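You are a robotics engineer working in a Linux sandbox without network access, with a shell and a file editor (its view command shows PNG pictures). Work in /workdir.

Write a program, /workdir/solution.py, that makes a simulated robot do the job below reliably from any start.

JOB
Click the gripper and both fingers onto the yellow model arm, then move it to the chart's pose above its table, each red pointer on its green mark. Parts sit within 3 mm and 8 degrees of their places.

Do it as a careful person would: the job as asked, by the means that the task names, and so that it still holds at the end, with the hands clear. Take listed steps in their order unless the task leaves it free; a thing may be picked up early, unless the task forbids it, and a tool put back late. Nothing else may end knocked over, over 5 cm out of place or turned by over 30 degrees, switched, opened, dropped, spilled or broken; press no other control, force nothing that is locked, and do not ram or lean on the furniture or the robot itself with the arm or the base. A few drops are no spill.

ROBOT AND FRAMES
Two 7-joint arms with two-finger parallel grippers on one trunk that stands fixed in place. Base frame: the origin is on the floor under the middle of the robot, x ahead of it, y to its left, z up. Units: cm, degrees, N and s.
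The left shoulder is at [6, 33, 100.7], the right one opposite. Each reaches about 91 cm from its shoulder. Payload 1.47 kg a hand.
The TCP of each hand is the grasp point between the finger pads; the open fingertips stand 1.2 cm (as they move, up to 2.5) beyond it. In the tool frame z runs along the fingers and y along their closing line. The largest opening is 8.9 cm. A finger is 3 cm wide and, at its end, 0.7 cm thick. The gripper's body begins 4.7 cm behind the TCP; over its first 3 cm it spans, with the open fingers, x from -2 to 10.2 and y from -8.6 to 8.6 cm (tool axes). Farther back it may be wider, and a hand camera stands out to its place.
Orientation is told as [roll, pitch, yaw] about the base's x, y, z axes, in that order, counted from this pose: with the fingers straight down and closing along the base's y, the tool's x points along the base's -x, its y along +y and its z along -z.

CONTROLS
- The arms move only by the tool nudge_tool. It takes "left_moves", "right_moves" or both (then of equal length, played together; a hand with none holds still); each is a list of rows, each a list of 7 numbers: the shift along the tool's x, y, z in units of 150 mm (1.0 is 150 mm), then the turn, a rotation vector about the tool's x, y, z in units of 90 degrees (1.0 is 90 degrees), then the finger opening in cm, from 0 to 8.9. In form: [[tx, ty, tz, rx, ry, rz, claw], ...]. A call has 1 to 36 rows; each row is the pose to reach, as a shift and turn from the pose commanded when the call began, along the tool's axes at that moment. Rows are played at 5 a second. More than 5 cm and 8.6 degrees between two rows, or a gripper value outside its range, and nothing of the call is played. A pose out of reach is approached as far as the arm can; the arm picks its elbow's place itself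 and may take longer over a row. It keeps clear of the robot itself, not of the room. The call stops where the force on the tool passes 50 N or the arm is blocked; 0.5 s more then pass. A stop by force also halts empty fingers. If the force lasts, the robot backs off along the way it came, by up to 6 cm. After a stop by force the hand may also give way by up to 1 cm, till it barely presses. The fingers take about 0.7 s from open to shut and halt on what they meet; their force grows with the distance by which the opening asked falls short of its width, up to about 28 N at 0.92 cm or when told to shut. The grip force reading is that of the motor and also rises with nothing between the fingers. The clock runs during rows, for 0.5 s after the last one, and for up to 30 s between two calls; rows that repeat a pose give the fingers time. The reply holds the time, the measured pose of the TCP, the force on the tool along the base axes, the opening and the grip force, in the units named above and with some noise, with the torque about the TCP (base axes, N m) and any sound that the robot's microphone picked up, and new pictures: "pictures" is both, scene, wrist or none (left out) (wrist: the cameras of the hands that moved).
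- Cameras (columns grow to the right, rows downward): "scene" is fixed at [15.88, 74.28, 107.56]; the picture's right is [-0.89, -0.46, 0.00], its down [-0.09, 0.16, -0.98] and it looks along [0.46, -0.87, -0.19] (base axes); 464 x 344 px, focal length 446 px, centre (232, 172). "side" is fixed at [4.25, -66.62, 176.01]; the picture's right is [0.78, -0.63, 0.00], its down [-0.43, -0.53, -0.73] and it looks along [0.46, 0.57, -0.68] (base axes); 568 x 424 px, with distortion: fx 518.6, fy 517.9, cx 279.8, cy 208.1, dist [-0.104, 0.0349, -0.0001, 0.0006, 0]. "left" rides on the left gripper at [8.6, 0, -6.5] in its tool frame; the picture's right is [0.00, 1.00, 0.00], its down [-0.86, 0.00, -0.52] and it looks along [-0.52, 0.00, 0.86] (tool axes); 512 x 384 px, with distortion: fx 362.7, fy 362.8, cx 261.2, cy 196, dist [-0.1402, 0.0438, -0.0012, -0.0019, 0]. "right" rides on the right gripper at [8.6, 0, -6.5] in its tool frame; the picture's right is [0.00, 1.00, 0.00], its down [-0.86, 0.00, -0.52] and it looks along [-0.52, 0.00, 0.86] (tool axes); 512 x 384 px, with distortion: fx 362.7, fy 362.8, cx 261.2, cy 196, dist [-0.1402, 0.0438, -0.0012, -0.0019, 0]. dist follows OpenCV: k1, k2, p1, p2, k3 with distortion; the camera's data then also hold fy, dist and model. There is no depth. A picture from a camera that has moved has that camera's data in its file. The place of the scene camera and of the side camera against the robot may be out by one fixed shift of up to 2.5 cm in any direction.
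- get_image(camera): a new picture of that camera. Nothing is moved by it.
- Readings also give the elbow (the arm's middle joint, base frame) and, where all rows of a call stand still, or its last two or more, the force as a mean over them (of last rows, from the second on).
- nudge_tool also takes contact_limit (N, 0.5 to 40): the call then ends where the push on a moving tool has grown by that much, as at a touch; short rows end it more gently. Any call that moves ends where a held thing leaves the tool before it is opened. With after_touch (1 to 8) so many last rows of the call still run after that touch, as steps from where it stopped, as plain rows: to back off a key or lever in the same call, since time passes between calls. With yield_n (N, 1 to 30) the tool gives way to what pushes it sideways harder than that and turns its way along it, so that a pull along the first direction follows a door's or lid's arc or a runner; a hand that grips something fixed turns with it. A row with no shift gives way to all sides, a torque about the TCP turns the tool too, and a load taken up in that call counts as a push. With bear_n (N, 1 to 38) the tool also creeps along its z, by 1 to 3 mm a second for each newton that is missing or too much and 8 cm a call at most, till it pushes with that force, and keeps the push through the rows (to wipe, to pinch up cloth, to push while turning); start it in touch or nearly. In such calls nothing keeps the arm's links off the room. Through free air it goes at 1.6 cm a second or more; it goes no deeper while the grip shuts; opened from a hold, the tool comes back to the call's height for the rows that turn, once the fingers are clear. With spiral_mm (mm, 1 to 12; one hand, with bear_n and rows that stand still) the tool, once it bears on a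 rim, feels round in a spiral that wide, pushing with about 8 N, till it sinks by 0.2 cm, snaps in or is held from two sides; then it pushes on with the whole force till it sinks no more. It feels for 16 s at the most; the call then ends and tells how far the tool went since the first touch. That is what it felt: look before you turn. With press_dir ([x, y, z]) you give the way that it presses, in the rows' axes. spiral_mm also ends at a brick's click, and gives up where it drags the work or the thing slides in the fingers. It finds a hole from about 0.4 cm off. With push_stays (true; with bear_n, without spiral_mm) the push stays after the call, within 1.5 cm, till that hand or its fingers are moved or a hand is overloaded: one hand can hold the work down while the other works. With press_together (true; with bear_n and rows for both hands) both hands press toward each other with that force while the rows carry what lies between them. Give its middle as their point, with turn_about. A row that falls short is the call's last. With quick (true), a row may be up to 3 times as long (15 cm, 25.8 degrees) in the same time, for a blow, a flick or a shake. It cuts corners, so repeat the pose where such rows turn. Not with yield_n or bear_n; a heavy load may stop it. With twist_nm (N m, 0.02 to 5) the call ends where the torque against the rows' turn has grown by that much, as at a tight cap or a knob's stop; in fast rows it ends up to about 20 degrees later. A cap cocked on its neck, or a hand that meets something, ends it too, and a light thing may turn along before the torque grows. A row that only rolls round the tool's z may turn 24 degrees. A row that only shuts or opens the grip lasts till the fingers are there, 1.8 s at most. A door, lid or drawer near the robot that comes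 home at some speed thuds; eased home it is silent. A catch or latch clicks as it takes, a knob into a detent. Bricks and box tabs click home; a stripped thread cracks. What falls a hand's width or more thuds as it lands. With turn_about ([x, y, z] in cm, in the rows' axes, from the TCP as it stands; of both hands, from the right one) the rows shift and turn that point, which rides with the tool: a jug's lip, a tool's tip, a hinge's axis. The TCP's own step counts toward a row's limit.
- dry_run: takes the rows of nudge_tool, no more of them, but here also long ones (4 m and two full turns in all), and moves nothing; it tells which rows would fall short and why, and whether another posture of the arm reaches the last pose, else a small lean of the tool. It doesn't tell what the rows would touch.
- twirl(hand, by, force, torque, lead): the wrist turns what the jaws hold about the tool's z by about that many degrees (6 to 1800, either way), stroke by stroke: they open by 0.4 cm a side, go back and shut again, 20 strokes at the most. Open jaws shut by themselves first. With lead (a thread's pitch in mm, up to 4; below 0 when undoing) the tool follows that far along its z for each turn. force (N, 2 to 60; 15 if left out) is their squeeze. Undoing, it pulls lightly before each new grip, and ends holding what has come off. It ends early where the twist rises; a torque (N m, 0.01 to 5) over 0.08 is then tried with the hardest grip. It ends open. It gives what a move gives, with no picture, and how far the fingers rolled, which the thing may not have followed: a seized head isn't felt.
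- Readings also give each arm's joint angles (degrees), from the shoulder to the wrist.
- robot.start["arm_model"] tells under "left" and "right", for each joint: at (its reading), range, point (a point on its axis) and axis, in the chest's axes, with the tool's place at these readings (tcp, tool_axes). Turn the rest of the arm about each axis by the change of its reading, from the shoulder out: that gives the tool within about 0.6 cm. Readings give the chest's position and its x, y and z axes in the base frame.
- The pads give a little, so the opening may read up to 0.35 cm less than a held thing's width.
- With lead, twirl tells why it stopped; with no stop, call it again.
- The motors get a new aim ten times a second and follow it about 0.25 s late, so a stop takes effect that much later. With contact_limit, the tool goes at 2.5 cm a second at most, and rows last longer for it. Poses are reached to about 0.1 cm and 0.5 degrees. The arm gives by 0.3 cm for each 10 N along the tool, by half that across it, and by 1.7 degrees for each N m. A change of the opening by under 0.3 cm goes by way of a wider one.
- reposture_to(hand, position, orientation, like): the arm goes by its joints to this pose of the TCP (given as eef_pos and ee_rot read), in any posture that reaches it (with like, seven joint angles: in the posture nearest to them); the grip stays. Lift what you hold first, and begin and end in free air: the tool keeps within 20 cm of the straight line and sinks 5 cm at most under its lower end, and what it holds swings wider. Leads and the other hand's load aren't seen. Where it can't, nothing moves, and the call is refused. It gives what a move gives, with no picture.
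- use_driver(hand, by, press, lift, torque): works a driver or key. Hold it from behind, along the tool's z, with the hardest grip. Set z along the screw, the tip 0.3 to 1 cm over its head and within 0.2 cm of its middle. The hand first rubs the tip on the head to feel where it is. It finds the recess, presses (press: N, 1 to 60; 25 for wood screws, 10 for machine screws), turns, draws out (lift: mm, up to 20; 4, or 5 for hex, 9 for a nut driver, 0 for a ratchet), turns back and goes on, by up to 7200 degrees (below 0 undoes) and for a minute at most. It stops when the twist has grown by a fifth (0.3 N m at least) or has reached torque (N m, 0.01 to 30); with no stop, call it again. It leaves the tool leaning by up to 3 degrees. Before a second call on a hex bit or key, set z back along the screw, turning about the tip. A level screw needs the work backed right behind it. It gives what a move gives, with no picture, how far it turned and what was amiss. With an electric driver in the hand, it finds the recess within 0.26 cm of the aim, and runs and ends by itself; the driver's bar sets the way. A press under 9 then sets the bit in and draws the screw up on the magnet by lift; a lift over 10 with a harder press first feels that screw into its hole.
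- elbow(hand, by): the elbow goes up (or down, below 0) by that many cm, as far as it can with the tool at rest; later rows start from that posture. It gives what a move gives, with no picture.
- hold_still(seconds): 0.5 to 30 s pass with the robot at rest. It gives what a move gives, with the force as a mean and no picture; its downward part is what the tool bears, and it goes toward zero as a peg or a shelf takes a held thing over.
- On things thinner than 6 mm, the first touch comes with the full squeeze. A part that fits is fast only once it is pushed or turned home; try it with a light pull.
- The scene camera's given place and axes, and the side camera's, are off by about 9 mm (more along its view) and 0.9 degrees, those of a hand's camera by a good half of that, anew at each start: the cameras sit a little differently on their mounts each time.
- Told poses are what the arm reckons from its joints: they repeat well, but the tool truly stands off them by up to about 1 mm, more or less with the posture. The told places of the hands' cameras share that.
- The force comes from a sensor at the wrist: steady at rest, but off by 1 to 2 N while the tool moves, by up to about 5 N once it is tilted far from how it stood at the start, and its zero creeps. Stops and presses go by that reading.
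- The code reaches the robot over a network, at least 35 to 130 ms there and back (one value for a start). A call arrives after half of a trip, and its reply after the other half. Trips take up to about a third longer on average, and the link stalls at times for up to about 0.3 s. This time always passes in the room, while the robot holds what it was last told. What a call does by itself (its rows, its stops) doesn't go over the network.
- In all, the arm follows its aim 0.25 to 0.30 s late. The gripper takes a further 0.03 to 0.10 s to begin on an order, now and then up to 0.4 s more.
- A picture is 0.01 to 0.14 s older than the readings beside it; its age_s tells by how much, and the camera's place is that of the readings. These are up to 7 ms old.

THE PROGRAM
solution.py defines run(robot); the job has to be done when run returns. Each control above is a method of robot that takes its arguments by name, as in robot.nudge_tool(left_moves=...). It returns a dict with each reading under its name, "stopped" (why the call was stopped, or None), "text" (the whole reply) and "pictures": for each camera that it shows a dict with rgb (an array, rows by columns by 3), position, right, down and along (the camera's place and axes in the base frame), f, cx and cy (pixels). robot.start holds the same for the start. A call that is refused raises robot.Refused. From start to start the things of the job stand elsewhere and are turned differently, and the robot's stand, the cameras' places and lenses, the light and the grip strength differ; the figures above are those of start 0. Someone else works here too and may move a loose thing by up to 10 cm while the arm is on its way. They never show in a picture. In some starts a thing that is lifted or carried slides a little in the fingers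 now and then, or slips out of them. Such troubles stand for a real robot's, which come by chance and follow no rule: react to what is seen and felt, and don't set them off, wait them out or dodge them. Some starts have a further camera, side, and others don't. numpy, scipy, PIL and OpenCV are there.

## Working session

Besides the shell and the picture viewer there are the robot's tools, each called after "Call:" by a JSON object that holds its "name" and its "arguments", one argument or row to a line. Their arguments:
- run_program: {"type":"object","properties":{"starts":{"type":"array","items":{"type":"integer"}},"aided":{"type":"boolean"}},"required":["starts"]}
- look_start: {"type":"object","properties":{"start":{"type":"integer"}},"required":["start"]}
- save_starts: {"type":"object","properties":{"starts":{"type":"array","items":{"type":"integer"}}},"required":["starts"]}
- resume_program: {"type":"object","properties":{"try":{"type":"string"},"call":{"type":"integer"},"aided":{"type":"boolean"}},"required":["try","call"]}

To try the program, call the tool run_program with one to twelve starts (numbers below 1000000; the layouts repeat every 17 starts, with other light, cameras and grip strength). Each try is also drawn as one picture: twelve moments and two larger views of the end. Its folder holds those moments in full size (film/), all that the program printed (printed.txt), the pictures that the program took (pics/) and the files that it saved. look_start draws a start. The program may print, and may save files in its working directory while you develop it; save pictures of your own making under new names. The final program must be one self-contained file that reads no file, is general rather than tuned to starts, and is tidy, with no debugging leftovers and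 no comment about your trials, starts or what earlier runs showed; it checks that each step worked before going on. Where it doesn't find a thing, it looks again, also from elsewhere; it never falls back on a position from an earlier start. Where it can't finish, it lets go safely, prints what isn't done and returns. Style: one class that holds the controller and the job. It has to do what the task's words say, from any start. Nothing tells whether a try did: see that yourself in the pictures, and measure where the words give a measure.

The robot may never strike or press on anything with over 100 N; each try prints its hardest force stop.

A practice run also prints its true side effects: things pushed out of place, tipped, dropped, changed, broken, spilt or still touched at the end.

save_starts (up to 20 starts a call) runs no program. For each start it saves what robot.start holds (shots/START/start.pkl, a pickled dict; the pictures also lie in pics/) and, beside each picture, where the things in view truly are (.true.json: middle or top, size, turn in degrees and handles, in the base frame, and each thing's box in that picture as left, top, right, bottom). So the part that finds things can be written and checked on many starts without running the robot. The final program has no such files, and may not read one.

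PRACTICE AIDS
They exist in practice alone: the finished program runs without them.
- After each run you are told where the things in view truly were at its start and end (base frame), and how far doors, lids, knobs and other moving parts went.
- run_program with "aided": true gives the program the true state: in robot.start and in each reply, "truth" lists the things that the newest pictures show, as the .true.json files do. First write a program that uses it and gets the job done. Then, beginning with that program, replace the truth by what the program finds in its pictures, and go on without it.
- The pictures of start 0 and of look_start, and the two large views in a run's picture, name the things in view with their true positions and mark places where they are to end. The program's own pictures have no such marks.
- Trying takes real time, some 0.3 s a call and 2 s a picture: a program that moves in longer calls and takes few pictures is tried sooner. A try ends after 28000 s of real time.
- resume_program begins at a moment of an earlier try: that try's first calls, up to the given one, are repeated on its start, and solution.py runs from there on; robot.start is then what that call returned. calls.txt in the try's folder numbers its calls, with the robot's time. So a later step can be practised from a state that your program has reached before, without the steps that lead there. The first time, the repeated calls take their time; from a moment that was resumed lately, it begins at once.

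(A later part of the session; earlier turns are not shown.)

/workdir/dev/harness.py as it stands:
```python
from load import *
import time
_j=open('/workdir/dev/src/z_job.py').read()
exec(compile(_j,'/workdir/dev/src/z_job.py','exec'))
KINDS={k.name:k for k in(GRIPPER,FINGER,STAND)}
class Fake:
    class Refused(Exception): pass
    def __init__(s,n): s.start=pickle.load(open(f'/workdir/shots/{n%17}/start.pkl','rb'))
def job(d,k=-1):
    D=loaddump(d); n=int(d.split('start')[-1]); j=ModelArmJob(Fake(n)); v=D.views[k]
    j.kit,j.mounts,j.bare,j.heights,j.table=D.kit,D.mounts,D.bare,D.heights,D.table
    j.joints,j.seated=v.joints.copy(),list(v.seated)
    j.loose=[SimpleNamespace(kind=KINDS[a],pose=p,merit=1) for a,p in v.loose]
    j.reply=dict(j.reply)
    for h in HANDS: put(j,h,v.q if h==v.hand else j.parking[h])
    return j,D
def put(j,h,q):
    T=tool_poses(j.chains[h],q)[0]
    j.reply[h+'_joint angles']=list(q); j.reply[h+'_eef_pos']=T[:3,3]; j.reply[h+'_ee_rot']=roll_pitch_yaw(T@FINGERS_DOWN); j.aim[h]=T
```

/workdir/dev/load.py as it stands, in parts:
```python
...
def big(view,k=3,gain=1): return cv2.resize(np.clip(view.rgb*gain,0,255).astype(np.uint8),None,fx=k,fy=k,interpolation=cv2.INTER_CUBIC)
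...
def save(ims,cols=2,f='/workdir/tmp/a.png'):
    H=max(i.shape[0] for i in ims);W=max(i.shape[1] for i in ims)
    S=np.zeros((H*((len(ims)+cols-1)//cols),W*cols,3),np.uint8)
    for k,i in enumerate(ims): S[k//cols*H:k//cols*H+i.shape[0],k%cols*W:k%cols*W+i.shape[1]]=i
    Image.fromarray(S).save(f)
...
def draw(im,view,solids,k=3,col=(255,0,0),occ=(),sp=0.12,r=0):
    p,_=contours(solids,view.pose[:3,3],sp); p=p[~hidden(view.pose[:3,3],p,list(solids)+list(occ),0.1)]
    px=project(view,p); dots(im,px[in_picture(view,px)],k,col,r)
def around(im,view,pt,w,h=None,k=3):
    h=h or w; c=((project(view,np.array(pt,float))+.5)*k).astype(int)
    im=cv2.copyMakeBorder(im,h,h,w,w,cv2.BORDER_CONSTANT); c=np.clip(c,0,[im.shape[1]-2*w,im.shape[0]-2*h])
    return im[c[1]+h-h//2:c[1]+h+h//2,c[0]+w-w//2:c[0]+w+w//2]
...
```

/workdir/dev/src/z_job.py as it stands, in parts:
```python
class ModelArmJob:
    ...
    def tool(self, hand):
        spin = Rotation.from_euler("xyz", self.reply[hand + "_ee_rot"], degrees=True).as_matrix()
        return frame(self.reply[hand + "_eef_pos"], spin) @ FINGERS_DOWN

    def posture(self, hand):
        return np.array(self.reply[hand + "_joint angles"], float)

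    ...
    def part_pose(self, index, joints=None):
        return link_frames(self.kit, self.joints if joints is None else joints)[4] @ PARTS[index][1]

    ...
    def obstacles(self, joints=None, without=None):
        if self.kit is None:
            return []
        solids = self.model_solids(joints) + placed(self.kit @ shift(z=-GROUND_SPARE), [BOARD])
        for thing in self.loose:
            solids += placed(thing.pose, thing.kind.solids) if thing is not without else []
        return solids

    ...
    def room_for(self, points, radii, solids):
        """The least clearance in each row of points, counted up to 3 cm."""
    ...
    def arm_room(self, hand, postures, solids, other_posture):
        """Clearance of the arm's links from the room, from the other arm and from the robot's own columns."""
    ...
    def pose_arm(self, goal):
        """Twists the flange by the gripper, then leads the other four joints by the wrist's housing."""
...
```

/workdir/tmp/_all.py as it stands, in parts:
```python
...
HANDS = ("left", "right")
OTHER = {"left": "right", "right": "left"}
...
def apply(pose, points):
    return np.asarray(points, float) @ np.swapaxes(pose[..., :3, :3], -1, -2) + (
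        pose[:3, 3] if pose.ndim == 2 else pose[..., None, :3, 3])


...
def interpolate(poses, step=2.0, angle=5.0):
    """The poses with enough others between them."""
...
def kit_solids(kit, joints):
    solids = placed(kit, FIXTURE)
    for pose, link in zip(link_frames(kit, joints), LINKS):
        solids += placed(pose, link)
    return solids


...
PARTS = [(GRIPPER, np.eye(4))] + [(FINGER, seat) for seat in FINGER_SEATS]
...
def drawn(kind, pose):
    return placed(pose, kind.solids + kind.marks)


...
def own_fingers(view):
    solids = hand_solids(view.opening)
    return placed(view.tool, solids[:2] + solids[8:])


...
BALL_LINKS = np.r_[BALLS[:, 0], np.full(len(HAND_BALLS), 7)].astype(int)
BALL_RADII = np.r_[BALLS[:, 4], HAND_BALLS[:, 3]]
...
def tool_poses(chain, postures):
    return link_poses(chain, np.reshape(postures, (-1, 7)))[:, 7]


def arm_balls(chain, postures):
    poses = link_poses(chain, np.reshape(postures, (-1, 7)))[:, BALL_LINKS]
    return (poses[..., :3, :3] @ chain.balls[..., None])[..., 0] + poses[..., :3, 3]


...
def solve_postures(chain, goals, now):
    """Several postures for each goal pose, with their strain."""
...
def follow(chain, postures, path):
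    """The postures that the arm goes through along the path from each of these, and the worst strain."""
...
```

```bash
cd /workdir; cut -c1-210 runs/021_start19/log.txt | head -90
```

```text
survey [2-45 v9 cpu 3] (array([66.5 , -4.83, 74.99]), 10)
take_stock [45-45 v9 cpu 16] gripper [-19.37  -2.95] z1.0 m1.60 err [ 0.03 -0.08  0.06] tilt 0/0 | parts block [-8.82 14.75] z1.0 m1.47 err [-0.02 -0.08  0.01] tilt 0/0 | finger [-8.02 -0.62] z1.0 m1.27 err [-0
inspect [45-52 v11 cpu 1] (array([ 30.15, -60.43, 120.02, -59.95,  -0.07]), [30.0, -60.0, 120.0, -60.0, 0.0], array([0.63, 0.68]), array([-60.52,  91.  , -62.17, 149.65,  84.5 ]))
read_goal [45-52 v11 cpu 1] [-30.  30.  60.  90.  90.]
pick [52-63 v13 cpu 0] (True, 'left', 'total 2.1 lean 30 open 4.8', array([0.94]), 2.6)
   [64 reposture_to] ['stopped (left hand): the held thing left the tool; the commanded pose is now the measured one']
take_stock [81-81 v16 cpu 5] parts block [-8.82 14.75] z1.0 m1.47 err [-0.02 -0.08  0.01] tilt 0/0 | finger [-8.02 -0.62] z1.0 m1.27 err [-0.02 -0.05 -0.  ] tilt 0/0 | finger [-17.55  -8.31] z1.0 m1.23 err [ 0.
search_near [66-81 v16 cpu 7] 
recover [64-81 v16 cpu 7] 
put_down [64-81 v16 cpu 8] 
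seat [63-81 v16 cpu 8] [False, False, False]
pick [81-94 v18 cpu 0] (True, 'right', 'total 2.3 lean 45 open 4.8', array([0.61]), 2.6)
   [98 nudge_tool] ["stopped in row 28 (right hand): the force on the tool changed by as much as was asked; the commanded pose now lies on the row's li"]
take_stock [111-111 v21 cpu 1] parts block [-8.82 14.75] z1.0 m1.47 err [-0.02 -0.08  0.01] tilt 0/0 | finger [-8.02 -0.62] z1.0 m1.27 err [-0.02 -0.05 -0.  ] tilt 0/0 | finger [-17.55  -8.31] z1.0 m1.23 err [ 
search_near [100-111 v21 cpu 2] 
put_down [94-111 v21 cpu 3] 
shift_part [81-111 v21 cpu 6] 
pick [111-124 v23 cpu 0] (True, 'left', 'total 1.8 lean 15 open 4.8', array([0.9]), 2.6)
measure_grip [129-129 v24 cpu 0] ('share 0.44', array([-0.26]), array([-0.05,  0.  , -0.06]), 'err [-0.01 -0.07 -0.02] tilt 0/0')
measure_seat [129-129 v24 cpu 0] (0, (array([0., 0., 0., 0., 0.]), array([nan])))
   [131 nudge_tool] ['heard: snap']
confirm [135-135 v25 cpu 0] ([True, False, False], (array([-0.02, -0.05, -0.06]), array([0.91])))
seat [124-135 v25 cpu 0] [True, False, False]
pick [135-147 v27 cpu 0] (True, 'left', 'total 3.8 lean 30 open 3.4', array([0.65]), 1.2)
measure_grip [155-155 v28 cpu 0] ('share 0.34', array([-0.13]), array([-0.03,  0.  ,  0.  ]), 'err [-0.06 -0.04  0.02] tilt 1/1')
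measure_seat [155-155 v28 cpu 0] (1, (array([-0.09, -0.15, -0.  , -0.04, -0.07]), array([0.86])))
   [157 nudge_tool] ['heard: snap']
confirm [161-161 v29 cpu 0] ([True, False, False], (array([-0.03, -0.03,  0.07]), array([0.29])))
seat [147-161 v29 cpu 0] [True, False, False]
pick [161-172 v31 cpu 0] (True, 'left', 'total 2.0 lean 30 open 3.4', array([0.73]), 1.2)
   [176 reposture_to] ['heard: pop']
measure_grip [178-178 v32 cpu 0] ('share 0.18', array([-0.02]), array([-0.01,  0.  , -0.01]), 'err [ 0.03 -0.02  0.14] tilt 1/0')
measure_seat [178-178 v32 cpu 0] (1, (array([-0.15, -0.07, -0.  ,  0.07,  0.15]), array([0.39])))
   [179 nudge_tool] ['heard: snap']
   [180 nudge_tool] ['heard: pop', "stopped in row 10 (left hand): the force on the tool changed by as much as was asked; the commanded pose now lies on the row's lin"]
measure_grip [183-183 v33 cpu 0] ('share 0.20', array([-0.08]), array([-0.  , -0.  ,  0.01]), 'err [ 0.04 -0.02  0.14] tilt 0/0')
measure_seat [183-183 v33 cpu 0] (1, (array([-0.1 , -0.12,  0.03,  0.25, -1.22]), array([0.33])))
   [186 nudge_tool] ["stopped in row 27 (left hand): the force on the tool changed by as much as was asked; the commanded pose now lies on the row's lin"]
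take_stock [202-202 v36 cpu 0] parts block [-8.82 14.75] z1.0 m1.47  | finger [-19.73 -14.23] z1.0 m1.15 err [ 0.17 -0.16 -0.01] tilt 0/0
search_near [188-202 v36 cpu 1] 
put_down [183-202 v36 cpu 1] 
seat [172-202 v36 cpu 2] [True, False, False]
inspect [202-209 v38 cpu 3] (array([ 30.36, -59.55, 119.33, -46.43,  -0.33]), [30.0, -59.8, 120.0, -47.0, 0.0], array([0.47, 0.61]), array([-58.  ,  86.7 , -60.8 , 140.32,  98.37]))
confirm [209-209 v38 cpu 0] ([True, False, False], (array([0.06, 0.01, 0.02]), array([0.85, 0.37])))
   [220 nudge_tool] ['heard: click']
turn_joints [209-222 v38 cpu 0] (True, array([ 30.  , -60.  , 120.  , -60.  ,  -0.33]), [29.8, -59.6, 120.0, -60.2, 0.0])
inspect [222-230 v40 cpu 3] (array([ 30.01, -60.02, 119.95, -59.35,   3.95]), [29.8, -59.6, 120.0, -60.2, 0.0], array([0.64, 0.67]), array([-61.  ,  90.4 , -62.56, 149.65,  86.14]))
turn_joints [230-238 v40 cpu 0] (True, array([ 30.01, -60.02, 119.95, -59.35,   0.  ]), [30.1, -59.8, 120.0, -60.0, 0.0])
inspect [238-246 v42 cpu 0] (array([ 30.47, -60.23, 119.97, -59.76,   1.05]), [30.1, -59.8, 120.0, -60.0, 0.0], array([0.61, 0.64]), array([-61.  ,  91.  , -61.39, 150.45,  83.14]))
pick [246-259 v44 cpu 0] (True, 'right', 'total 2.3 lean 15 open 3.4', array([0.63]), 1.2)
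measure_grip [264-264 v45 cpu 0] ('share 0.49', array([-0.12]), array([0.02, 0.  , 0.01]), 'err [ 0.13 -0.1  -0.16] tilt 6/0')
measure_seat [264-264 v45 cpu 0] (1, (array([-0.01,  0.04, -0.  , -0.18, -0.24]), array([0.22])))
   [269 nudge_tool] ["stopped in row 28 (right hand): the force on the tool changed by as much as was asked; the commanded pose now lies on the row's li"]
take_stock [282-282 v48 cpu 0] parts block [-8.82 14.75] z1.0 m1.47 err [-0.02 -0.08  0.01] tilt 0/0 | finger [-20.03  -4.75] z0.0 m1.40 err [ 0.3  -0.09 -0.08] tilt 90/90
search_near [271-282 v48 cpu 1] 
put_down [264-282 v48 cpu 1] 
seat [259-282 v48 cpu 1] [True, False, False]
inspect [282-289 v50 cpu 3] (array([ 30.5 , -59.82, 119.75, -58.13,   5.37]), [30.2, -59.9, 120.0, -57.7, 11.2], array([0.44, 0.67]), array([-58.43,  86.  , -61.21, 150.44,  89.71]))
confirm [289-289 v50 cpu 0] ([True, False, False], (array([ 0.01, -0.  , -0.02]), array([0.51, 0.62])))
pick [289-304 v52 cpu 0] (True, 'left', 'total 2.5 lean 0 open 3.4', array([0.61]), 1.2)
measure_grip [309-309 v53 cpu 0] ('share 0.43', array([0.29]), array([-0.05, -0.  , -0.07]), 'err [-0.03 -0.03  0.01] tilt 1/2')
measure_seat [309-309 v53 cpu 0] (1, (array([-0.04,  0.02, -0.02,  1.67,  1.34]), array([0.65])))
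   [310 nudge_tool] ["stopped in row 3 (left hand): the force on the tool changed by as much as was asked; the commanded pose now lies on the row's line"]
   [311 nudge_tool] ["stopped in row 8 (left hand): the force on the tool changed by as much as was asked; the commanded pose now lies on the row's line"]
measure_grip [314-314 v54 cpu 0] ('share 0.44', array([0.16]), array([ 0.01,  0.  , -0.  ]), 'err [-0.01  0.05  0.05] tilt 4/4')
measure_seat [314-314 v54 cpu 0] (1, (array([-0.01, -0.01, -0.01,  0.11,  0.08]), array([0.36])))
   [315 nudge_tool] ["stopped in row 3 (left hand): the force on the tool changed by as much as was asked; the commanded pose now lies on the row's line"]
   [316 nudge_tool] ["stopped in row 8 (left hand): the force on the tool changed by as much as was asked; the commanded pose now lies on the row's line"]
measure_grip [319-319 v55 cpu 0] ('share 0.40', array([0.14]), array([-0.  ,  0.  , -0.01]), 'err [-0.03  0.01  0.02] tilt 2/2')
measure_seat [319-319 v55 cpu 0] (1, (array([ 0.04, -0.11, -0.05,  0.87,  0.1 ]), array([0.18])))
   [322 nudge_tool] ["stopped in row 27 (left hand): the force on the tool changed by as much as was asked; the commanded pose now lies on the row's lin"]
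take_stock [336-336 v58 cpu 0] parts block [-8.82 14.75] z1.0 m1.47  | finger [-21.36 -14.17] z0.0 m1.67 err [ 0.04 -0.09 -0.04] tilt 90/90 | finger [-12.99  -0.33] z-1.0 m1.02 err [ 7.3  13.73  2.28] tilt 90/1
search_near [324-336 v58 cpu 1] 
put_down [319-336 v58 cpu 1] 
seat [304-336 v58 cpu 1] [True, False, False]
inspect [336-343 v60 cpu 3] (array([ 30.44, -59.64, 119.69, -53.86,   5.12]), [30.3, -60.0, 120.0, -54.5, 17.2], array([0.48, 0.63]), array([-58.  ,  87.42, -61.15, 147.  ,  85.9 ]))
confirm [343-343 v60 cpu 0] ([True, False, False], (array([-0.01, -0.03,  0.01]), array([0.66, 0.58])))
pick [343-358 v62 cpu 0] (True, 'left', 'total 2.9 lean 0 open 3.4', array([0.71]), 1.2)
   [361 reposture_to] ['heard: thud', 'stopped (left hand): the held thing left the tool; the commanded pose is now the measured one']
forget_moved [381-381 v65 cpu 0] [array([53.5 , -5.17, 77.98])]
take_stock [381-381 v65 cpu 0] parts block [-8.82 14.75] z1.0 m1.47 err [-0.02 -0.08  0.01] tilt 0/0 | finger [-9.34 -0.75] z0.0 m1.52 err [-0.49  0.17 -0.08] tilt 90/90
search_near [363-381 v65 cpu 1] 
recover [361-381 v65 cpu 1] 
put_down [361-381 v65 cpu 1] 
seat [358-381 v65 cpu 1] [True, False, False]
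inspect [381-388 v67 cpu 3] (array([ 29.76, -59.63, 119.53, -53.56,   4.41]), [30.3, -60.0, 120.0, -54.5, 17.2], array([0.47, 0.61]), array([-56.92,  87.74, -60.  , 145.  ,  81.82]))
confirm [388-388 v67 cpu 0] ([True, False, False], (array([-0.  , -0.02,  0.  ]), array([0.61, 0.56])))
pick [388-401 v69 cpu 0] (True, 'right', 'total 3.0 lean 30 open 3.4', array([0.66]), 1.2)
   [403 nudge_tool] ["stopped in row 27 (right hand): the force on the tool changed by as much as was asked; the commanded pose now lies on the row's li"]
take_stock [417-417 v72 cpu 0] parts block [-8.82 14.75] z1.0 m1.47 err [-0.02 -0.08  0.01] tilt 0/0 | finger [-21.03  -5.06] z0.0 m1.49 err [-0.26  0.33 -0.07] tilt 90/90
```

```bash
cd /workdir/dev; cat > t5.py <<'E'
from harness import *
ims=[]
for d,k in [('021_start24',19),('021_start24',23),('021_start19',29),('021_start18',23),('021_start19',32),('021_start24',22)]:
    j,D=job('/workdir/runs/'+d,k); v=D.views[k]
    im=big(v,2); raw=im.copy()
    for i in (0,1,2):
        draw(im,v,drawn(PARTS[i][0],j.part_pose(i)),2,(255,0,0),own_fingers(v)+kit_solids(j.kit,j.joints))
    c=j.part_pose(0)[:3,3]+3*Z
    ims+= [np.hstack([around(raw,v,c,380,380,2),around(im,v,c,380,380,2)])]
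save(ims,2)
E
python3 t5.py
```

```text
(no output)
```

View /workdir/tmp/a.png

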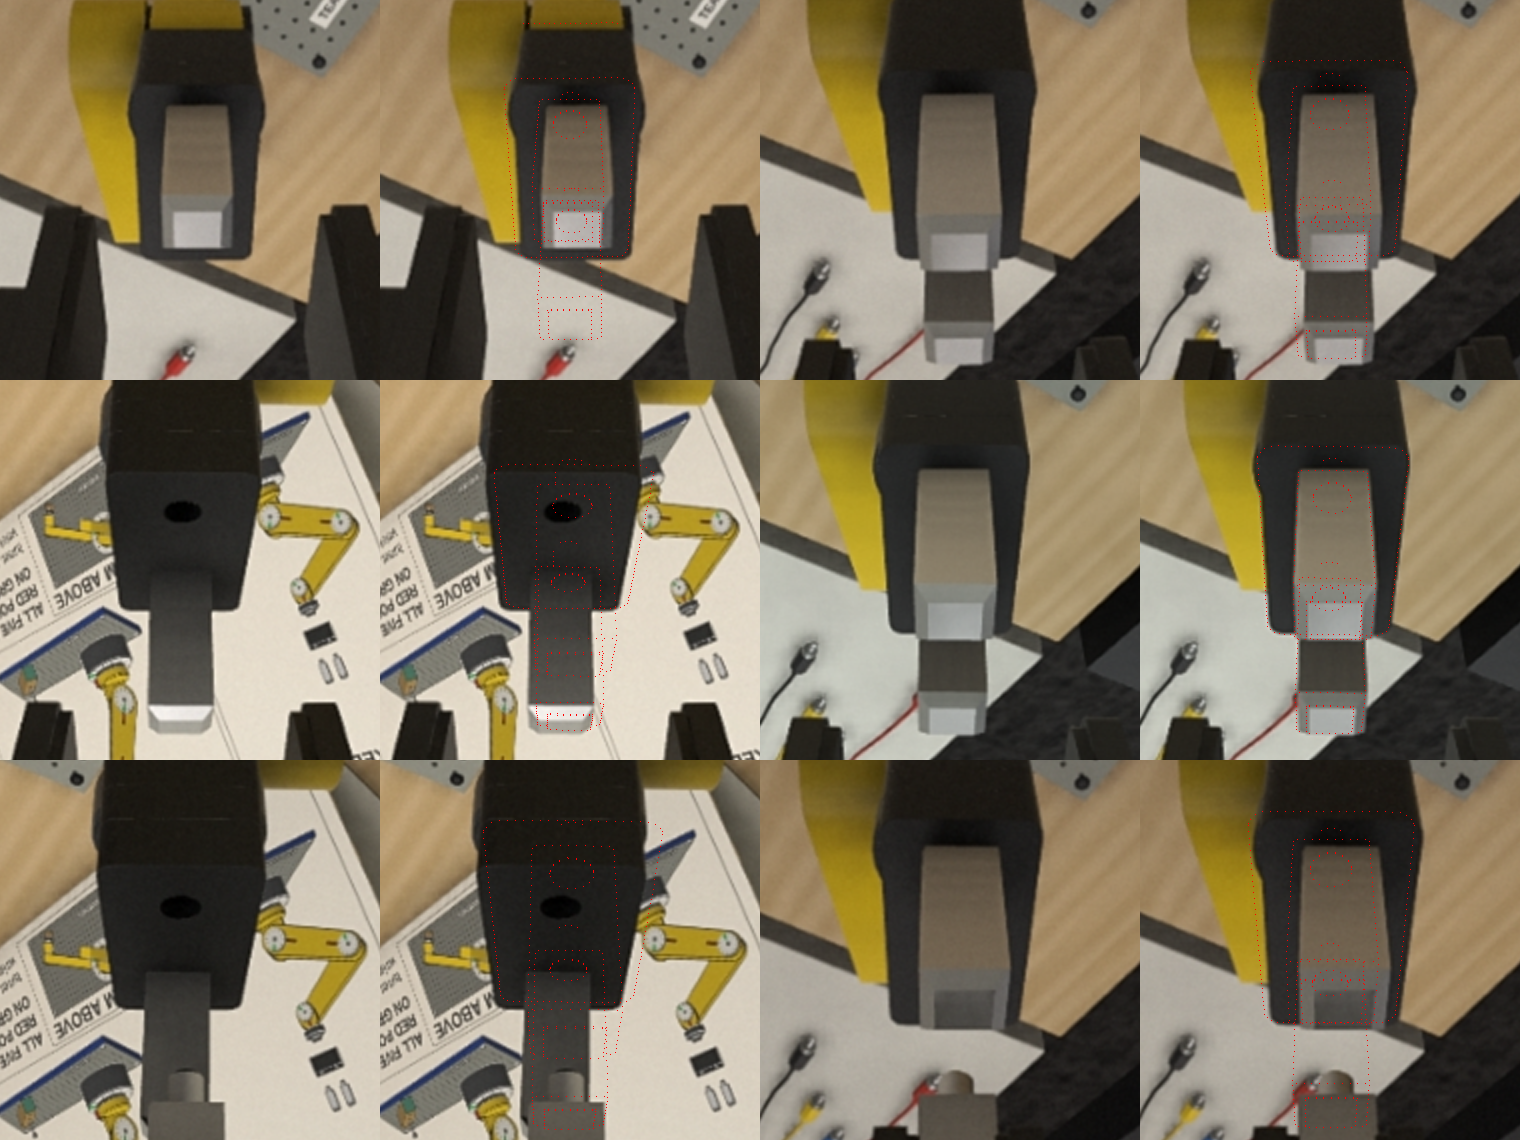

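```bash
cd /workdir; for s in 17 20 21 22 23 25 26 27 28; do echo == $s; grep -v -E "^(survey|read_goal|check|turn_joints|inspect)|heard: (snap|click)|^seat|^confirm|^measure_seat" runs/021_start$s/log.txt | cut -c1-150 | tail -n +2; done
```

```text
== 17
pick [53-63 v13 cpu 0] (True, 'left', 'total 1.2 lean 15 open 4.8', array([0.94]), 2.59)
measure_grip [67-67 v14 cpu 0] ('share 0.51', array([0.2]), array([ 0.03, -0.  , -0.  ]), 'err [ 0.09 -0.02  0.04] tilt 0/0')
pick [73-86 v17 cpu 0] (True, 'left', 'total 2.3 lean 30 open 3.4', array([0.75]), 1.21)
measure_grip [91-91 v18 cpu 0] ('share 0.56', array([0.03]), array([-0.07,  0.  , -0.06]), 'err [-0.04 -0.05  0.15] tilt 0/0')
pick [97-111 v21 cpu 0] (True, 'left', 'total 1.2 lean 15 open 3.4', array([0.52]), 1.21)
   [116 nudge_tool] ["stopped in row 27 (left hand): the force on the tool changed by as much as was asked; the commanded pose now lies on the row's l
take_stock [133-133 v24 cpu 0] parts block [-8.69 14.79] z1.0 m1.65 err [0.03 0.02 0.05] tilt 0/0 | finger [-19.94 -14.05] z1.0 m1.30 err [ 0.08 -0.03
search_near [118-133 v24 cpu 1] 
put_down [111-133 v24 cpu 2] 
shift_part [97-133 v24 cpu 3] 
pick [133-144 v26 cpu 0] (True, 'left', 'total 5.4 lean 60 open 3.4', array([0.7]), 1.21)
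measure_grip [148-148 v27 cpu 0] ('share 0.73', array([-0.12]), array([0.05, 0.  , 0.06]), 'err [0.06 0.06 0.08] tilt 0/0')
== 20
pick [57-67 v13 cpu 0] (True, 'left', 'total 1.0 lean 0 open 4.8', array([0.89]), 2.59)
measure_grip [71-71 v14 cpu 0] ('share 0.60', array([-0.06]), array([0.01, 0.  , 0.01]), 'err [ 0.    0.06 -0.03] tilt 0/0')
pick [77-90 v17 cpu 0] (True, 'left', 'total 1.5 lean 15 open 3.4', array([0.77]), 1.2)
   [91 reposture_to] ['stopped (left hand): the held thing left the tool; the commanded pose is now the measured one']
take_stock [109-109 v20 cpu 1] parts block [-8.7  14.82] z1.0 m1.62 err [-0.01  0.   -0.08] tilt 0/0 | finger [-16.52 -21.03] z1.0 m1.32 err [-0.02 -0
search_near [93-109 v20 cpu 2] 
recover [91-109 v20 cpu 2] 
put_down [91-109 v20 cpu 2] 
pick [109-119 v22 cpu 0] (True, 'left', 'total 1.6 lean 0 open 3.4', array([0.58]), 1.2)
measure_grip [123-123 v23 cpu 0] ('share 0.56', array([0.39]), array([-0.02,  0.  , -0.04]), 'err [ 0.   -0.05 -0.03] tilt 0/0')
pick [129-145 v26 cpu 0] (True, 'right', 'total 3.8 lean 45 open 3.4', array([0.53]), 1.2)
   [149 nudge_tool] ["stopped in row 27 (right hand): the force on the tool changed by as much as was asked; the commanded pose now lies on the row's 
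take_stock [162-162 v29 cpu 0] parts block [-8.7  14.82] z1.0 m1.62  | finger [-20.22 -13.89] z1.0 m1.35 err [-0.02 -0.   -0.08] tilt 0/0
search_near [151-162 v29 cpu 1] 
put_down [145-162 v29 cpu 1] 
shift_part [129-162 v29 cpu 2] 
pick [162-174 v31 cpu 0] (True, 'left', 'total 2.6 lean 0 open 3.4', array([0.7]), 1.2)
measure_grip [178-178 v32 cpu 0] ('share 0.50', array([0.62]), array([-0.01,  0.  , -0.04]), 'err [-0.02  0.03 -0.03] tilt 0/1')
== 21
pick [55-67 v13 cpu 0] (True, 'right', 'total 1.2 lean 0 open 4.8', array([0.88]), 2.59)
measure_grip [71-71 v14 cpu 0] ('share 0.24', array([-0.4]), array([-0.02,  0.  , -0.03]), 'err [ 0.04 -0.04 -0.05] tilt 0/0')
pick [77-90 v17 cpu 0] (True, 'right', 'total 1.6 lean 15 open 3.4', array([0.58]), 1.21)
measure_grip [96-96 v18 cpu 0] ('share 0.36', array([-0.14]), array([-0.02,  0.  , -0.02]), 'err [-0.02 -0.01  0.04] tilt 1/0')
   [98 nudge_tool] ["stopped in row 11 (right hand): the force on the tool changed by as much as was asked; the commanded pose now lies on the row's l
measure_grip [101-101 v19 cpu 0] ('share 0.37', array([-0.06]), array([-0.01,  0.  , -0.03]), 'err [0.01 0.02 0.  ] tilt 1/0')
pick [107-121 v22 cpu 0] (True, 'left', 'total 3.6 lean 15 open 3.4', array([0.71]), 1.21)
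measure_grip [126-126 v23 cpu 0] ('share 0.66', array([-0.05]), array([0.02, 0.  , 0.05]), 'err [0.03 0.02 0.11] tilt 0/0')
== 22
pick [46-57 v13 cpu 0] (True, 'left', 'total 1.5 lean 15 open 4.8', array([0.83]), 2.6)
measure_grip [63-63 v14 cpu 0] ('share 0.52', array([0.45]), array([-0.05,  0.  , -0.05]), 'err [-0.05 -0.02 -0.14] tilt 1/1')
pick [69-81 v17 cpu 0] (True, 'left', 'total 1.7 lean 15 open 3.4', array([0.56]), 1.21)
measure_grip [86-86 v18 cpu 0] ('share 0.39', array([0.56]), array([ 0.01,  0.  , -0.  ]), 'err [ 0.05 -0.01 -0.07] tilt 1/1')
pick [92-106 v21 cpu 1] (True, 'left', 'total 5.1 lean 0 open 3.4', array([0.53]), 1.21)
   [109 reposture_to] REFUSED it found no way there; nothing moved
   [113 reposture_to] REFUSED it found no way there; nothing moved
measure_grip [118-118 v22 cpu 0] ('share 0.50', array([-0.48]), array([-0.03,  0.  ,  0.  ]), 'err [ 0.05 -0.07  0.04] tilt 1/0')
== 23
pick [46-56 v13 cpu 0] (True, 'left', 'total 1.0 lean 0 open 4.8', array([0.92]), 2.61)
measure_grip [60-60 v14 cpu 0] ('share 0.37', array([-0.11]), array([-0.01,  0.  , -0.02]), 'err [ 0.    0.03 -0.09] tilt 0/0')
pick [66-79 v17 cpu 0] (True, 'left', 'total 2.1 lean 15 open 3.4', array([0.72]), 1.19)
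measure_grip [84-84 v18 cpu 0] ('share 0.35', array([0.22]), array([-0.02,  0.  , -0.04]), 'err [-0.   -0.02 -0.11] tilt 0/1')
pick [90-100 v21 cpu 0] (True, 'left', 'total 2.5 lean 0 open 3.4', array([0.55]), 1.19)
measure_grip [104-104 v22 cpu 0] ('share 0.50', array([0.1]), array([-0.04,  0.  , -0.04]), 'err [-0.04 -0.04 -0.08] tilt 0/0')
== 25
pick [59-69 v13 cpu 0] (True, 'left', 'total 1.1 lean 15 open 4.8', array([0.81]), 2.58)
measure_grip [73-73 v14 cpu 0] ('share 0.66', array([-0.2]), array([ 0.02,  0.  , -0.03]), 'err [ 0.01  0.11 -0.08] tilt 0/0')
pick [79-92 v17 cpu 1] (True, 'left', 'total 1.7 lean 15 open 3.4', array([0.54]), 1.19)
measure_grip [98-98 v18 cpu 0] ('share 0.41', array([0.4]), array([0.03, 0.  , 0.04]), 'err [-0.05 -0.01 -0.03] tilt 0/1')
pick [104-116 v21 cpu 1] (True, 'left', 'total 5.3 lean 60 open 3.4', array([0.58]), 1.19)
   [118 reposture_to] REFUSED it found no way there; nothing moved
measure_grip [124-124 v22 cpu 0] ('share 0.67', array([-0.29]), array([-0.04,  0.  , -0.07]), 'err [-0.12  0.08  0.03] tilt 0/0')
== 26
pick [59-71 v13 cpu 0] (True, 'right', 'total 2.0 lean 15 open 7.0', array([0.89]), 4.79)
measure_grip [76-76 v14 cpu 0] ('share 0.68', array([-0.04]), array([-0.07,  0.  , -0.03]), 'err [-0.1  -0.12 -0.07] tilt 0/0')
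pick [82-94 v17 cpu 0] (True, 'right', 'total 1.6 lean 15 open 3.4', array([0.59]), 1.19)
measure_grip [99-99 v18 cpu 0] ('share 0.52', array([0.3]), array([-0.01,  0.  , -0.04]), 'err [ 0.03 -0.16 -0.07] tilt 1/0')
pick [105-121 v21 cpu 0] (True, 'left', 'total 5.5 lean 60 open 3.4', array([0.61]), 1.19)
   [123 reposture_to] REFUSED it found no way there; nothing moved
   [126 reposture_to] REFUSED it found no way there; nothing moved
measure_grip [131-131 v22 cpu 0] ('share 0.82', array([-0.11]), array([-0.01,  0.  , -0.02]), 'err [ 0.06  0.1  -0.06] tilt 0/0')
== 27
pick [53-66 v13 cpu 0] (True, 'right', 'total 2.7 lean 30 open 7.0', array([0.88]), 4.8)
measure_grip [71-71 v14 cpu 0] ('share 0.57', array([0.23]), array([-0.08,  0.  , -0.03]), 'err [-0.09 -0.03 -0.04] tilt 0/0')
pick [77-92 v17 cpu 0] (True, 'left', 'total 2.9 lean 30 open 3.4', array([0.78]), 1.2)
measure_grip [98-98 v18 cpu 0] ('share 0.37', array([-0.17]), array([-0.01,  0.  ,  0.01]), 'err [-0.01  0.07  0.13] tilt 1/0')
   [100 nudge_tool] ["stopped in row 12 (left hand): the force on the tool changed by as much as was asked; the commanded pose now lies on the row's l
measure_grip [103-103 v19 cpu 0] ('share 0.53', array([-0.02]), array([-0.02,  0.  ,  0.02]), 'err [-0.04  0.12  0.14] tilt 1/0')
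pick [109-121 v22 cpu 0] (True, 'left', 'total 3.8 lean 0 open 3.4', array([0.44]), 1.2)
measure_grip [127-127 v23 cpu 0] ('share 0.59', array([0.61]), array([-0.01,  0.  , -0.03]), 'err [ 0.1  -0.01  0.05] tilt 0/0')
== 28
take_stock [76-76 v16 cpu 2] parts block [-8.69 14.84] z1.0 m1.57  | finger [-18.28 -20.73] z1.0 m1.30 err [-0.14  0.07 -0.02] tilt 0/0 | finger [ 1.2
search_near [63-76 v16 cpu 2] 
pick [55-76 v16 cpu 2] (False, 'left', 'total 2.7 lean 30 open 3.8', array([0.41, 0.31, 0.44]), None)
pick [76-87 v18 cpu 0] (True, 'right', 'total 2.8 lean 15 open 7.0', array([0.89]), 4.79)
measure_grip [91-91 v19 cpu 0] ('share 0.51', array([-0.03]), array([ 0.04,  0.  , -0.  ]), 'err [-0.08 -0.06 -0.05] tilt 1/1')
pick [97-111 v22 cpu 0] (True, 'left', 'total 3.4 lean 30 open 3.4', array([0.58]), 1.21)
measure_grip [115-115 v23 cpu 0] ('share 0.64', array([0.65]), array([0.03, 0.  , 0.04]), 'err [-0.07  0.04 -0.02] tilt 1/0')
pick [121-132 v26 cpu 0] (True, 'left', 'total 5.2 lean 60 open 3.4', array([0.5]), 1.21)
measure_grip [138-138 v27 cpu 0] ('share 0.86', array([-0.33]), array([-0.01, -0.  , -0.03]), 'err [-0.05  0.08 -0.06] tilt 1/1')
```

```bash
cd /workdir/dev; cat > t6.py <<'E'
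from harness import *
j,D=job('/workdir/runs/021_start18',25)
goal=np.array([-30,30,60,90,90.])
old=j.choose
def ch(options,*a,**k):
    print(len(options),'options'); solids=j.obstacles()
    for o in options:
        chain=j.chains[o.hand]
        P,C=solve_postures(chain,np.array([o.path[0]]),j.posture(o.hand)); P=P[0][np.isfinite(C[0])]
        if not len(P): print(o.hand,'no ik'); continue
        tr,c=follow(chain,P,interpolate(o.path,4.0,10.0))
        room=j.arm_room(o.hand,tr,solids,j.parking[OTHER[o.hand]]).reshape(len(P),-1)
        k=np.argsort(c)[:4]
        print(o.hand,'%.1f'%o.cost,len(P),c[k],room.min(1)[k],room.argmin(1)[k],room.shape[1])
    return []
j.choose=ch
j.inspect=lambda *a:(_ for _ in ()).throw(SystemExit)
j.pose_arm(goal)
E
python3 t6.py
```

```text
28 options
left 0.0 11 [inf inf inf inf] [-1.13 -1.13 -1.13 -1.13] [29 29 29 29] 30
right 0.0 12 [0.11 0.13 0.13 0.14] [-1.35 -1.35 -1.35 -1.35] [29 29 29 29] 30
left 2.0 12 [inf inf inf inf] [0.37 0.37 0.37 0.37] [29 29 29 29] 30
right 2.0 11 [0.06 0.08 0.08 0.14] [-1.14 -1.14 -1.14 -1.14] [29 29 29 29] 30
left 2.0 14 [inf inf inf inf] [-3.16 -3.16 -2.76 -3.07] [29 29 29 29] 30
right 2.0 14 [0.33 0.34 0.34 0.35] [-1.55 -1.43 -1.61 -1.42] [29 29 29 29] 30
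left 1.0 12 [inf inf inf inf] [-1.13 -1.13 -1.13 -1.13] [29 29 29 29] 30
right 1.0 12 [0.04 0.04 0.04 0.04] [-1.35 -1.35 -1.38 -1.4 ] [29 29 29 29] 30
left 3.0 12 [inf inf inf inf] [-1.61 -1.61 -1.61 -1.6 ] [29 29 29 29] 30
right 3.0 9 [0.15 0.15 0.16 0.22] [-3.11 -3.11 -3.11 -3.11] [29 29 29 29] 30
left 1.0 13 [inf inf inf inf] [-1.13 -1.13 -1.13 -1.13] [29 29 29 29] 30
right 1.0 13 [0.58 0.67 0.81 0.87] [-1.35 -1.35 -1.35 -1.35] [29 29 29 29] 30
left 3.0 10 [inf inf inf inf] [2.45 2.44 2.44 2.45] [29 29 29 29] 30
right 3.0 11 [0.44 0.48 0.53 0.53] [0.94 0.94 0.94 0.94] [29 29 29 29] 30
left 0.0 11 [inf inf inf inf] [-9.81 -1.13 -1.13 -1.13] [27 29 29 29] 30
right 0.0 9 [inf inf inf inf] [-1.34 -1.75 -1.34 -1.4 ] [29 29 29 29] 30
left 2.0 16 [inf inf inf inf] [-3.43 -3.19 -5.96 -4.75] [29 29 29 29] 30
right 2.0 16 [inf inf inf inf] [-5.27 -1.85 -3.5  -2.94] [29 29 29 29] 30
left 2.0 2 [inf inf] [-3.09 -4.49] [ 0 29] 30
right 2.0 4 [inf inf inf inf] [-4.57 -1.14 -1.13 -4.36] [29 29 29 29] 30
left 1.0 2 [inf inf] [-9.46 -2.66] [27 29] 30
right 1.0 11 [inf inf inf inf] [-1.34 -1.75 -1.7  -1.4 ] [29 29 29 29] 30
left 3.0 1 [inf] [-5.74] [29] 30
right 3.0 4 [inf inf inf inf] [-4.49 -3.11 -3.11 -4.26] [29 29 29 29] 30
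left 1.0 10 [inf inf inf inf] [-9.92 -1.13 -1.13 -1.13] [26 29 29 29] 30
right 1.0 6 [inf inf inf inf] [-2.74 -1.67 -1.69 -1.65] [29 29 29 29] 30
left 3.0 10 [inf inf inf inf] [ 2.44 -1.94  2.44  2.45] [29  0 29 29] 30
right 3.0 1 [inf] [-3.61] [29] 30
```

```bash
cd /workdir/dev; cat > t6.py <<'E'
from harness import *
j,D=job('/workdir/runs/021_start18',25)
goal=np.array([-30,30,60,90,90.])
def ch(options,*a,**k):
    o=options[1]; solids=j.obstacles(); hand=o.hand
    chain=j.chains[o.hand]
    P,C=solve_postures(chain,np.array([o.path[0]]),j.posture(o.hand)); P=P[0][np.isfinite(C[0])]
    tr,c=follow(chain,P,interpolate(o.path,4.0,10.0)); q=tr[c.argmin()][-1]
    print(q,tool_poses(chain,q)[0])
    balls=arm_balls(chain,q)[0]; other=arm_balls(j.chains[OTHER[hand]],j.parking[OTHER[hand]])[0]
    print(j.parking)
    columns = np.array([j.chains[side].points[0] - drop * Z for side in HANDS for drop in (8, 16, 24)])
    for b,r,l in zip(balls,BALL_RADII,BALL_LINKS):
        print(l,b,r,'room %.1f other %.1f col %.1f'%(j.room_for(b[None,None],np.array([r]),solids)[0],(np.linalg.norm(other-b,axis=1)-BALL_RADII-1.5-r).min(),(np.linalg.norm(columns-b,axis=1)-7-r).min()))
    print(other)
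    return []
j.choose=ch
j.inspect=lambda *a:(_ for _ in ()).throw(SystemExit)
j.pose_arm(goal)
E
python3 t6.py; cat /workdir/runs/01[456]_start1/log.txt | grep turn_joints
```

```text
[106.48  38.56 -21.81 103.95 -59.28  98.88 139.39] [[ 0.   -0.5   0.87 30.83]
 [-0.   -0.87 -0.5   8.36]
 [ 1.   -0.   -0.   93.93]
 [ 0.    0.    0.    1.  ]]
{'left': array([  48.77,  -70.27,  -33.33,  116.69,  -38.29,  123.44, -122.29]), 'right': array([   6.85,  -48.76,  -27.59,  120.65,  -21.01,  103.72, -107.35])}
0 [  5.99 -32.99 100.71] 7.5 room 3.0 other 49.5 col -6.5
1 [ -0.72 -34.98 100.71] 7.0 room 3.0 other 52.3 col -3.4
1 [ -1.35 -29.31 107.75] 6.0 room 3.0 other 48.1 col 4.1
1 [  3.16 -23.42 113.22] 6.0 room 3.0 other 42.9 col 9.8
2 [  2.07 -18.44 118.12] 6.0 room 3.0 other 39.5 col 16.5
2 [  1.6  -11.23 120.55] 6.0 room 3.0 other 33.7 col 22.6
3 [  9.87 -11.44 122.53] 6.0 room 3.0 other 34.7 col 24.0
3 [  7.44  -4.46 120.22] 5.2 room 3.0 other 28.1 col 27.5
3 [  2.37   0.87 118.11] 5.2 room 3.0 other 22.5 col 28.9
4 [  3.51   4.67 113.62] 5.2 room 3.0 other 17.0 col 23.1
4 [  4.45   7.84 109.87] 5.2 room 3.0 other 12.6 col 18.3
4 [  6.15  12.94 105.27] 4.8 room 3.0 other 6.8 col 11.9
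4 [  7.1   13.97 109.04] 4.8 room 3.0 other 7.0 col 13.3
4 [  8.9   18.46 107.3 ] 4.5 room 3.0 other 2.7 col 9.3
4 [  9.66  21.   104.3 ] 4.8 room 3.0 other -0.7 col 5.3
5 [ 6.94 16.47 99.7 ] 5.2 room 3.0 other 2.4 col 5.8
5 [ 7.69 21.75 93.93] 5.6 room 3.0 other -1.3 col -1.1
5 [12.96 17.88 94.77] 5.6 room 3.0 other 3.1 col 4.2
6 [18.51 15.49 93.93] 5.2 room 3.0 other 8.4 col 9.4
7 [20.45 14.37 93.93] 6.5 room 3.0 other 9.1 col 10.1
7 [26.07 11.11 93.93] 8.5 room 3.0 other 13.0 col 14.3
7 [30.83  8.36 93.93] 5.5 room 3.0 other 21.2 col 22.5
7 [ 23.48  12.61 102.43] 3.5 room 3.0 other 14.4 col 18.1
[[  5.97  33.01 100.71]
 [ 11.23  37.63 100.71]
 [  4.89  43.34 103.75]
 [ -3.97  44.33 106.11]
 [ -7.71  49.44 109.26]
 [ -9.05  54.54 114.77]
 [-13.36  48.63 119.09]
 [ -8.43  52.67 123.5 ]
 [ -3.39  58.18 125.15]
 [  1.49  57.08 128.46]
 [  5.56  56.16 131.22]
 [ 11.04  53.9  135.07]
 [  8.64  50.85 133.97]
 [ 11.75  47.59 136.45]
 [ 15.01  46.85 138.66]
 [ 16.59  53.67 138.73]
 [ 24.    52.   140.73]
 [ 22.93  52.24 134.23]
 [ 24.    51.99 128.23]
 [ 24.    52.   126.  ]
 [ 24.    52.   119.5 ]
 [ 24.    52.   114.  ]
 [ 17.99  45.99 122.5 ]]
turn_joints [122-130 v23 cpu 1] (True, array([ 30.36, -59.98, 120.  , -60.37,  90.  ]), [30.1, -59.9, 120.0, -60.4, 89.5])
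turn_joints [130-145 v23 cpu 2] (True, array([-30.,  30.,  60.,  90.,  90.]), [-29.7, 29.7, 60.6, 90.0, 90.0])
```

```bash
cd /workdir; grep -h "^measure_grip" runs/0{14,15,16,20,21}_*/log.txt | wc -l; grep "^measure_grip" runs/0{14,15,16,20,21}_*/log.txt | python3 -c "
import sys,re
import numpy as np
for l in sys.stdin:
    m=re.search(r'err \[([^\]]*)\] tilt (\S+)/(\d+)',l)
    if not m: continue
    e=np.array(m.group(1).split(),float); t=m.group(2)
    if np.abs(e).max()>0.19 or (t!='None' and abs(float(t)-float(m.group(3)))>2): print(l[5:190].strip())
"
cd dev; cat > t5.py <<'E'
from harness import *
ims=[]
for d,k in [('021_start19',44),('021_start19',45),('021_start19',53),('021_start21',14)]:
    j,D=job('/workdir/runs/'+d,k); v=D.views[k]
    im=big(v,2); raw=im.copy()
    if v.held: draw(im,v,drawn(KINDS[v.held[0]],v.tool@v.held[1]),2,(255,0,0),own_fingers(v))
    c=apply(v.tool,[0,0,2.5])
    ims+= [np.hstack([around(raw,v,c,380,380,2),around(im,v,c,380,380,2)])]
save(ims,2)
E
python3 t5.py
```

```text
283
016_start10/log.txt:measure_grip [139-139 v23 cpu 0] ('share 0.39', array([0.04]), array([-0.01,  0.  , -0.02]), 'err [-0.05  0.09 -0.2 ] tilt 1/0')
016_start12/log.txt:measure_grip [125-125 v24 cpu 0] ('share 0.58', array([-0.1]), array([-0.02,  0.  , -0.  ]), 'err [0.2  0.01 0.03] tilt 1/1')
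016_start13/log.txt:measure_grip [74-74 v15 cpu 0] ('share 0.29', array([0.02]), array([0.02, 0.  , 0.01]), 'err [-0.12  0.2   0.08] tilt 1/1')
016_start13/log.txt:measure_grip [127-127 v24 cpu 0] ('share 0.41', array([-0.15]), array([-0.01,  0.  ,  0.02]), 'err [0.05 0.08 0.2 ] tilt 0/0')
016_start13/log.txt:measure_grip [132-132 v25 cpu 0] ('share 0.40', array([-0.05]), array([0.01, 0.  , 0.02]), 'err [0.01 0.05 0.22] tilt 1/1')
020_start5/log.txt:measure_grip [111-111 v23 cpu 0] ('share 0.61', array([0.79]), array([0.02, 0.  , 0.02]), 'err [-0.02  0.07 -0.22] tilt 1/1')
021_start18/log.txt:measure_grip [119-119 v22 cpu 0] ('share 0.65', array([0.13]), array([-0.02, -0.  , -0.03]), 'err [-0.03 -0.2   0.06] tilt 0/0')
021_start19/log.txt:measure_grip [264-264 v45 cpu 0] ('share 0.49', array([-0.12]), array([0.02, 0.  , 0.01]), 'err [ 0.13 -0.1  -0.16] tilt 6/0')
021_start19/log.txt:measure_grip [435-435 v75 cpu 0] ('share 0.38', array([0.04]), array([-0.08,  0.  , -0.08]), 'err [-0.01  0.05 -0.68] tilt 174/6')
021_start19/log.txt:measure_grip [440-440 v76 cpu 0] ('share 0.41', array([-0.28]), array([-0.03,  0.  , -0.04]), 'err [-0.01  0.02 -0.69] tilt 173/6')
021_start19/log.txt:measure_grip [486-486 v84 cpu 0] ('share 0.42', array([0.31]), array([-0.05,  0.  , -0.04]), 'err [ 0.12  0.04 -0.46] tilt 172/8')
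021_start19/log.txt:measure_grip [573-573 v96 cpu 0] ('share 0.33', array([0.01]), array([ 0.03, -0.  ,  0.02]), 'err [ 0.14  0.04 -0.58] tilt 179/0')
021_start19/log.txt:measure_grip [619-619 v104 cpu 0] ('share 0.26', array([-0.42]), array([0.04, 0.  , 0.05]), 'err [ 0.12  0.03 -0.71] tilt 179/0')
021_start19/log.txt:measure_grip [624-624 v105 cpu 0] ('share 0.25', array([-0.18]), array([0.01, 0.  , 0.02]), 'err [ 0.13  0.12 -0.72] tilt 178/0')
021_start19/log.txt:measure_grip [629-629 v106 cpu 0] ('share 0.24', array([-0.12]), array([0.  , 0.  , 0.01]), 'err [ 0.21  0.12 -0.7 ] tilt 178/0')
021_start19/log.txt:measure_grip [634-634 v107 cpu 0] ('share 0.20', array([0.17]), array([-0.02,  0.  , -0.02]), 'err [ 0.16  0.08 -0.72] tilt 178/0')
021_start19/log.txt:measure_grip [639-639 v108 cpu 0] ('share 0.22', array([-0.29]), array([0.02, 0.  , 0.04]), 'err [ 0.22  0.11 -0.73] tilt 178/0')
021_start19/log.txt:measure_grip [644-644 v109 cpu 0] ('share 0.22', array([0.16]), array([-0.02,  0.  , -0.03]), 'err [ 0.21  0.08 -0.71] tilt 178/1')
021_start19/log.txt:measure_grip [649-649 v110 cpu 0] ('share 0.24', array([-0.1]), array([0.01, 0.  , 0.01]), 'err [ 0.19  0.08 -0.71] tilt 178/1')
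021_start19/log.txt:measure_grip [654-654 v111 cpu 0] ('share 0.25', array([0.12]), array([-0.01,  0.  , -0.01]), 'err [ 0.16  0.09 -0.72] tilt 178/1')
021_start19/log.txt:measure_grip [659-659 v112 cpu 0] ('share 0.27', array([-0.07]), array([0.01, 0.  , 0.01]), 'err [ 0.14  0.07 -0.72] tilt 178/0')
021_start19/log.txt:measure_grip [664-664 v113 cpu 0] ('share 0.23', array([-0.08]), array([0.  , 0.  , 0.01]), 'err [ 0.2   0.13 -0.72] tilt 178/1')
021_start19/log.txt:measure_grip [669-669 v114 cpu 0] ('share 0.26', array([0.01]), array([-0.01,  0.  , -0.01]), 'err [ 0.16  0.06 -0.7 ] tilt 178/0')
021_start19/log.txt:measure_grip [674-674 v115 cpu 0] ('share 0.24', array([-0.18]), array([0.02, 0.  , 0.02]), 'err [ 0.19  0.12 -0.72] tilt 178/1')
```

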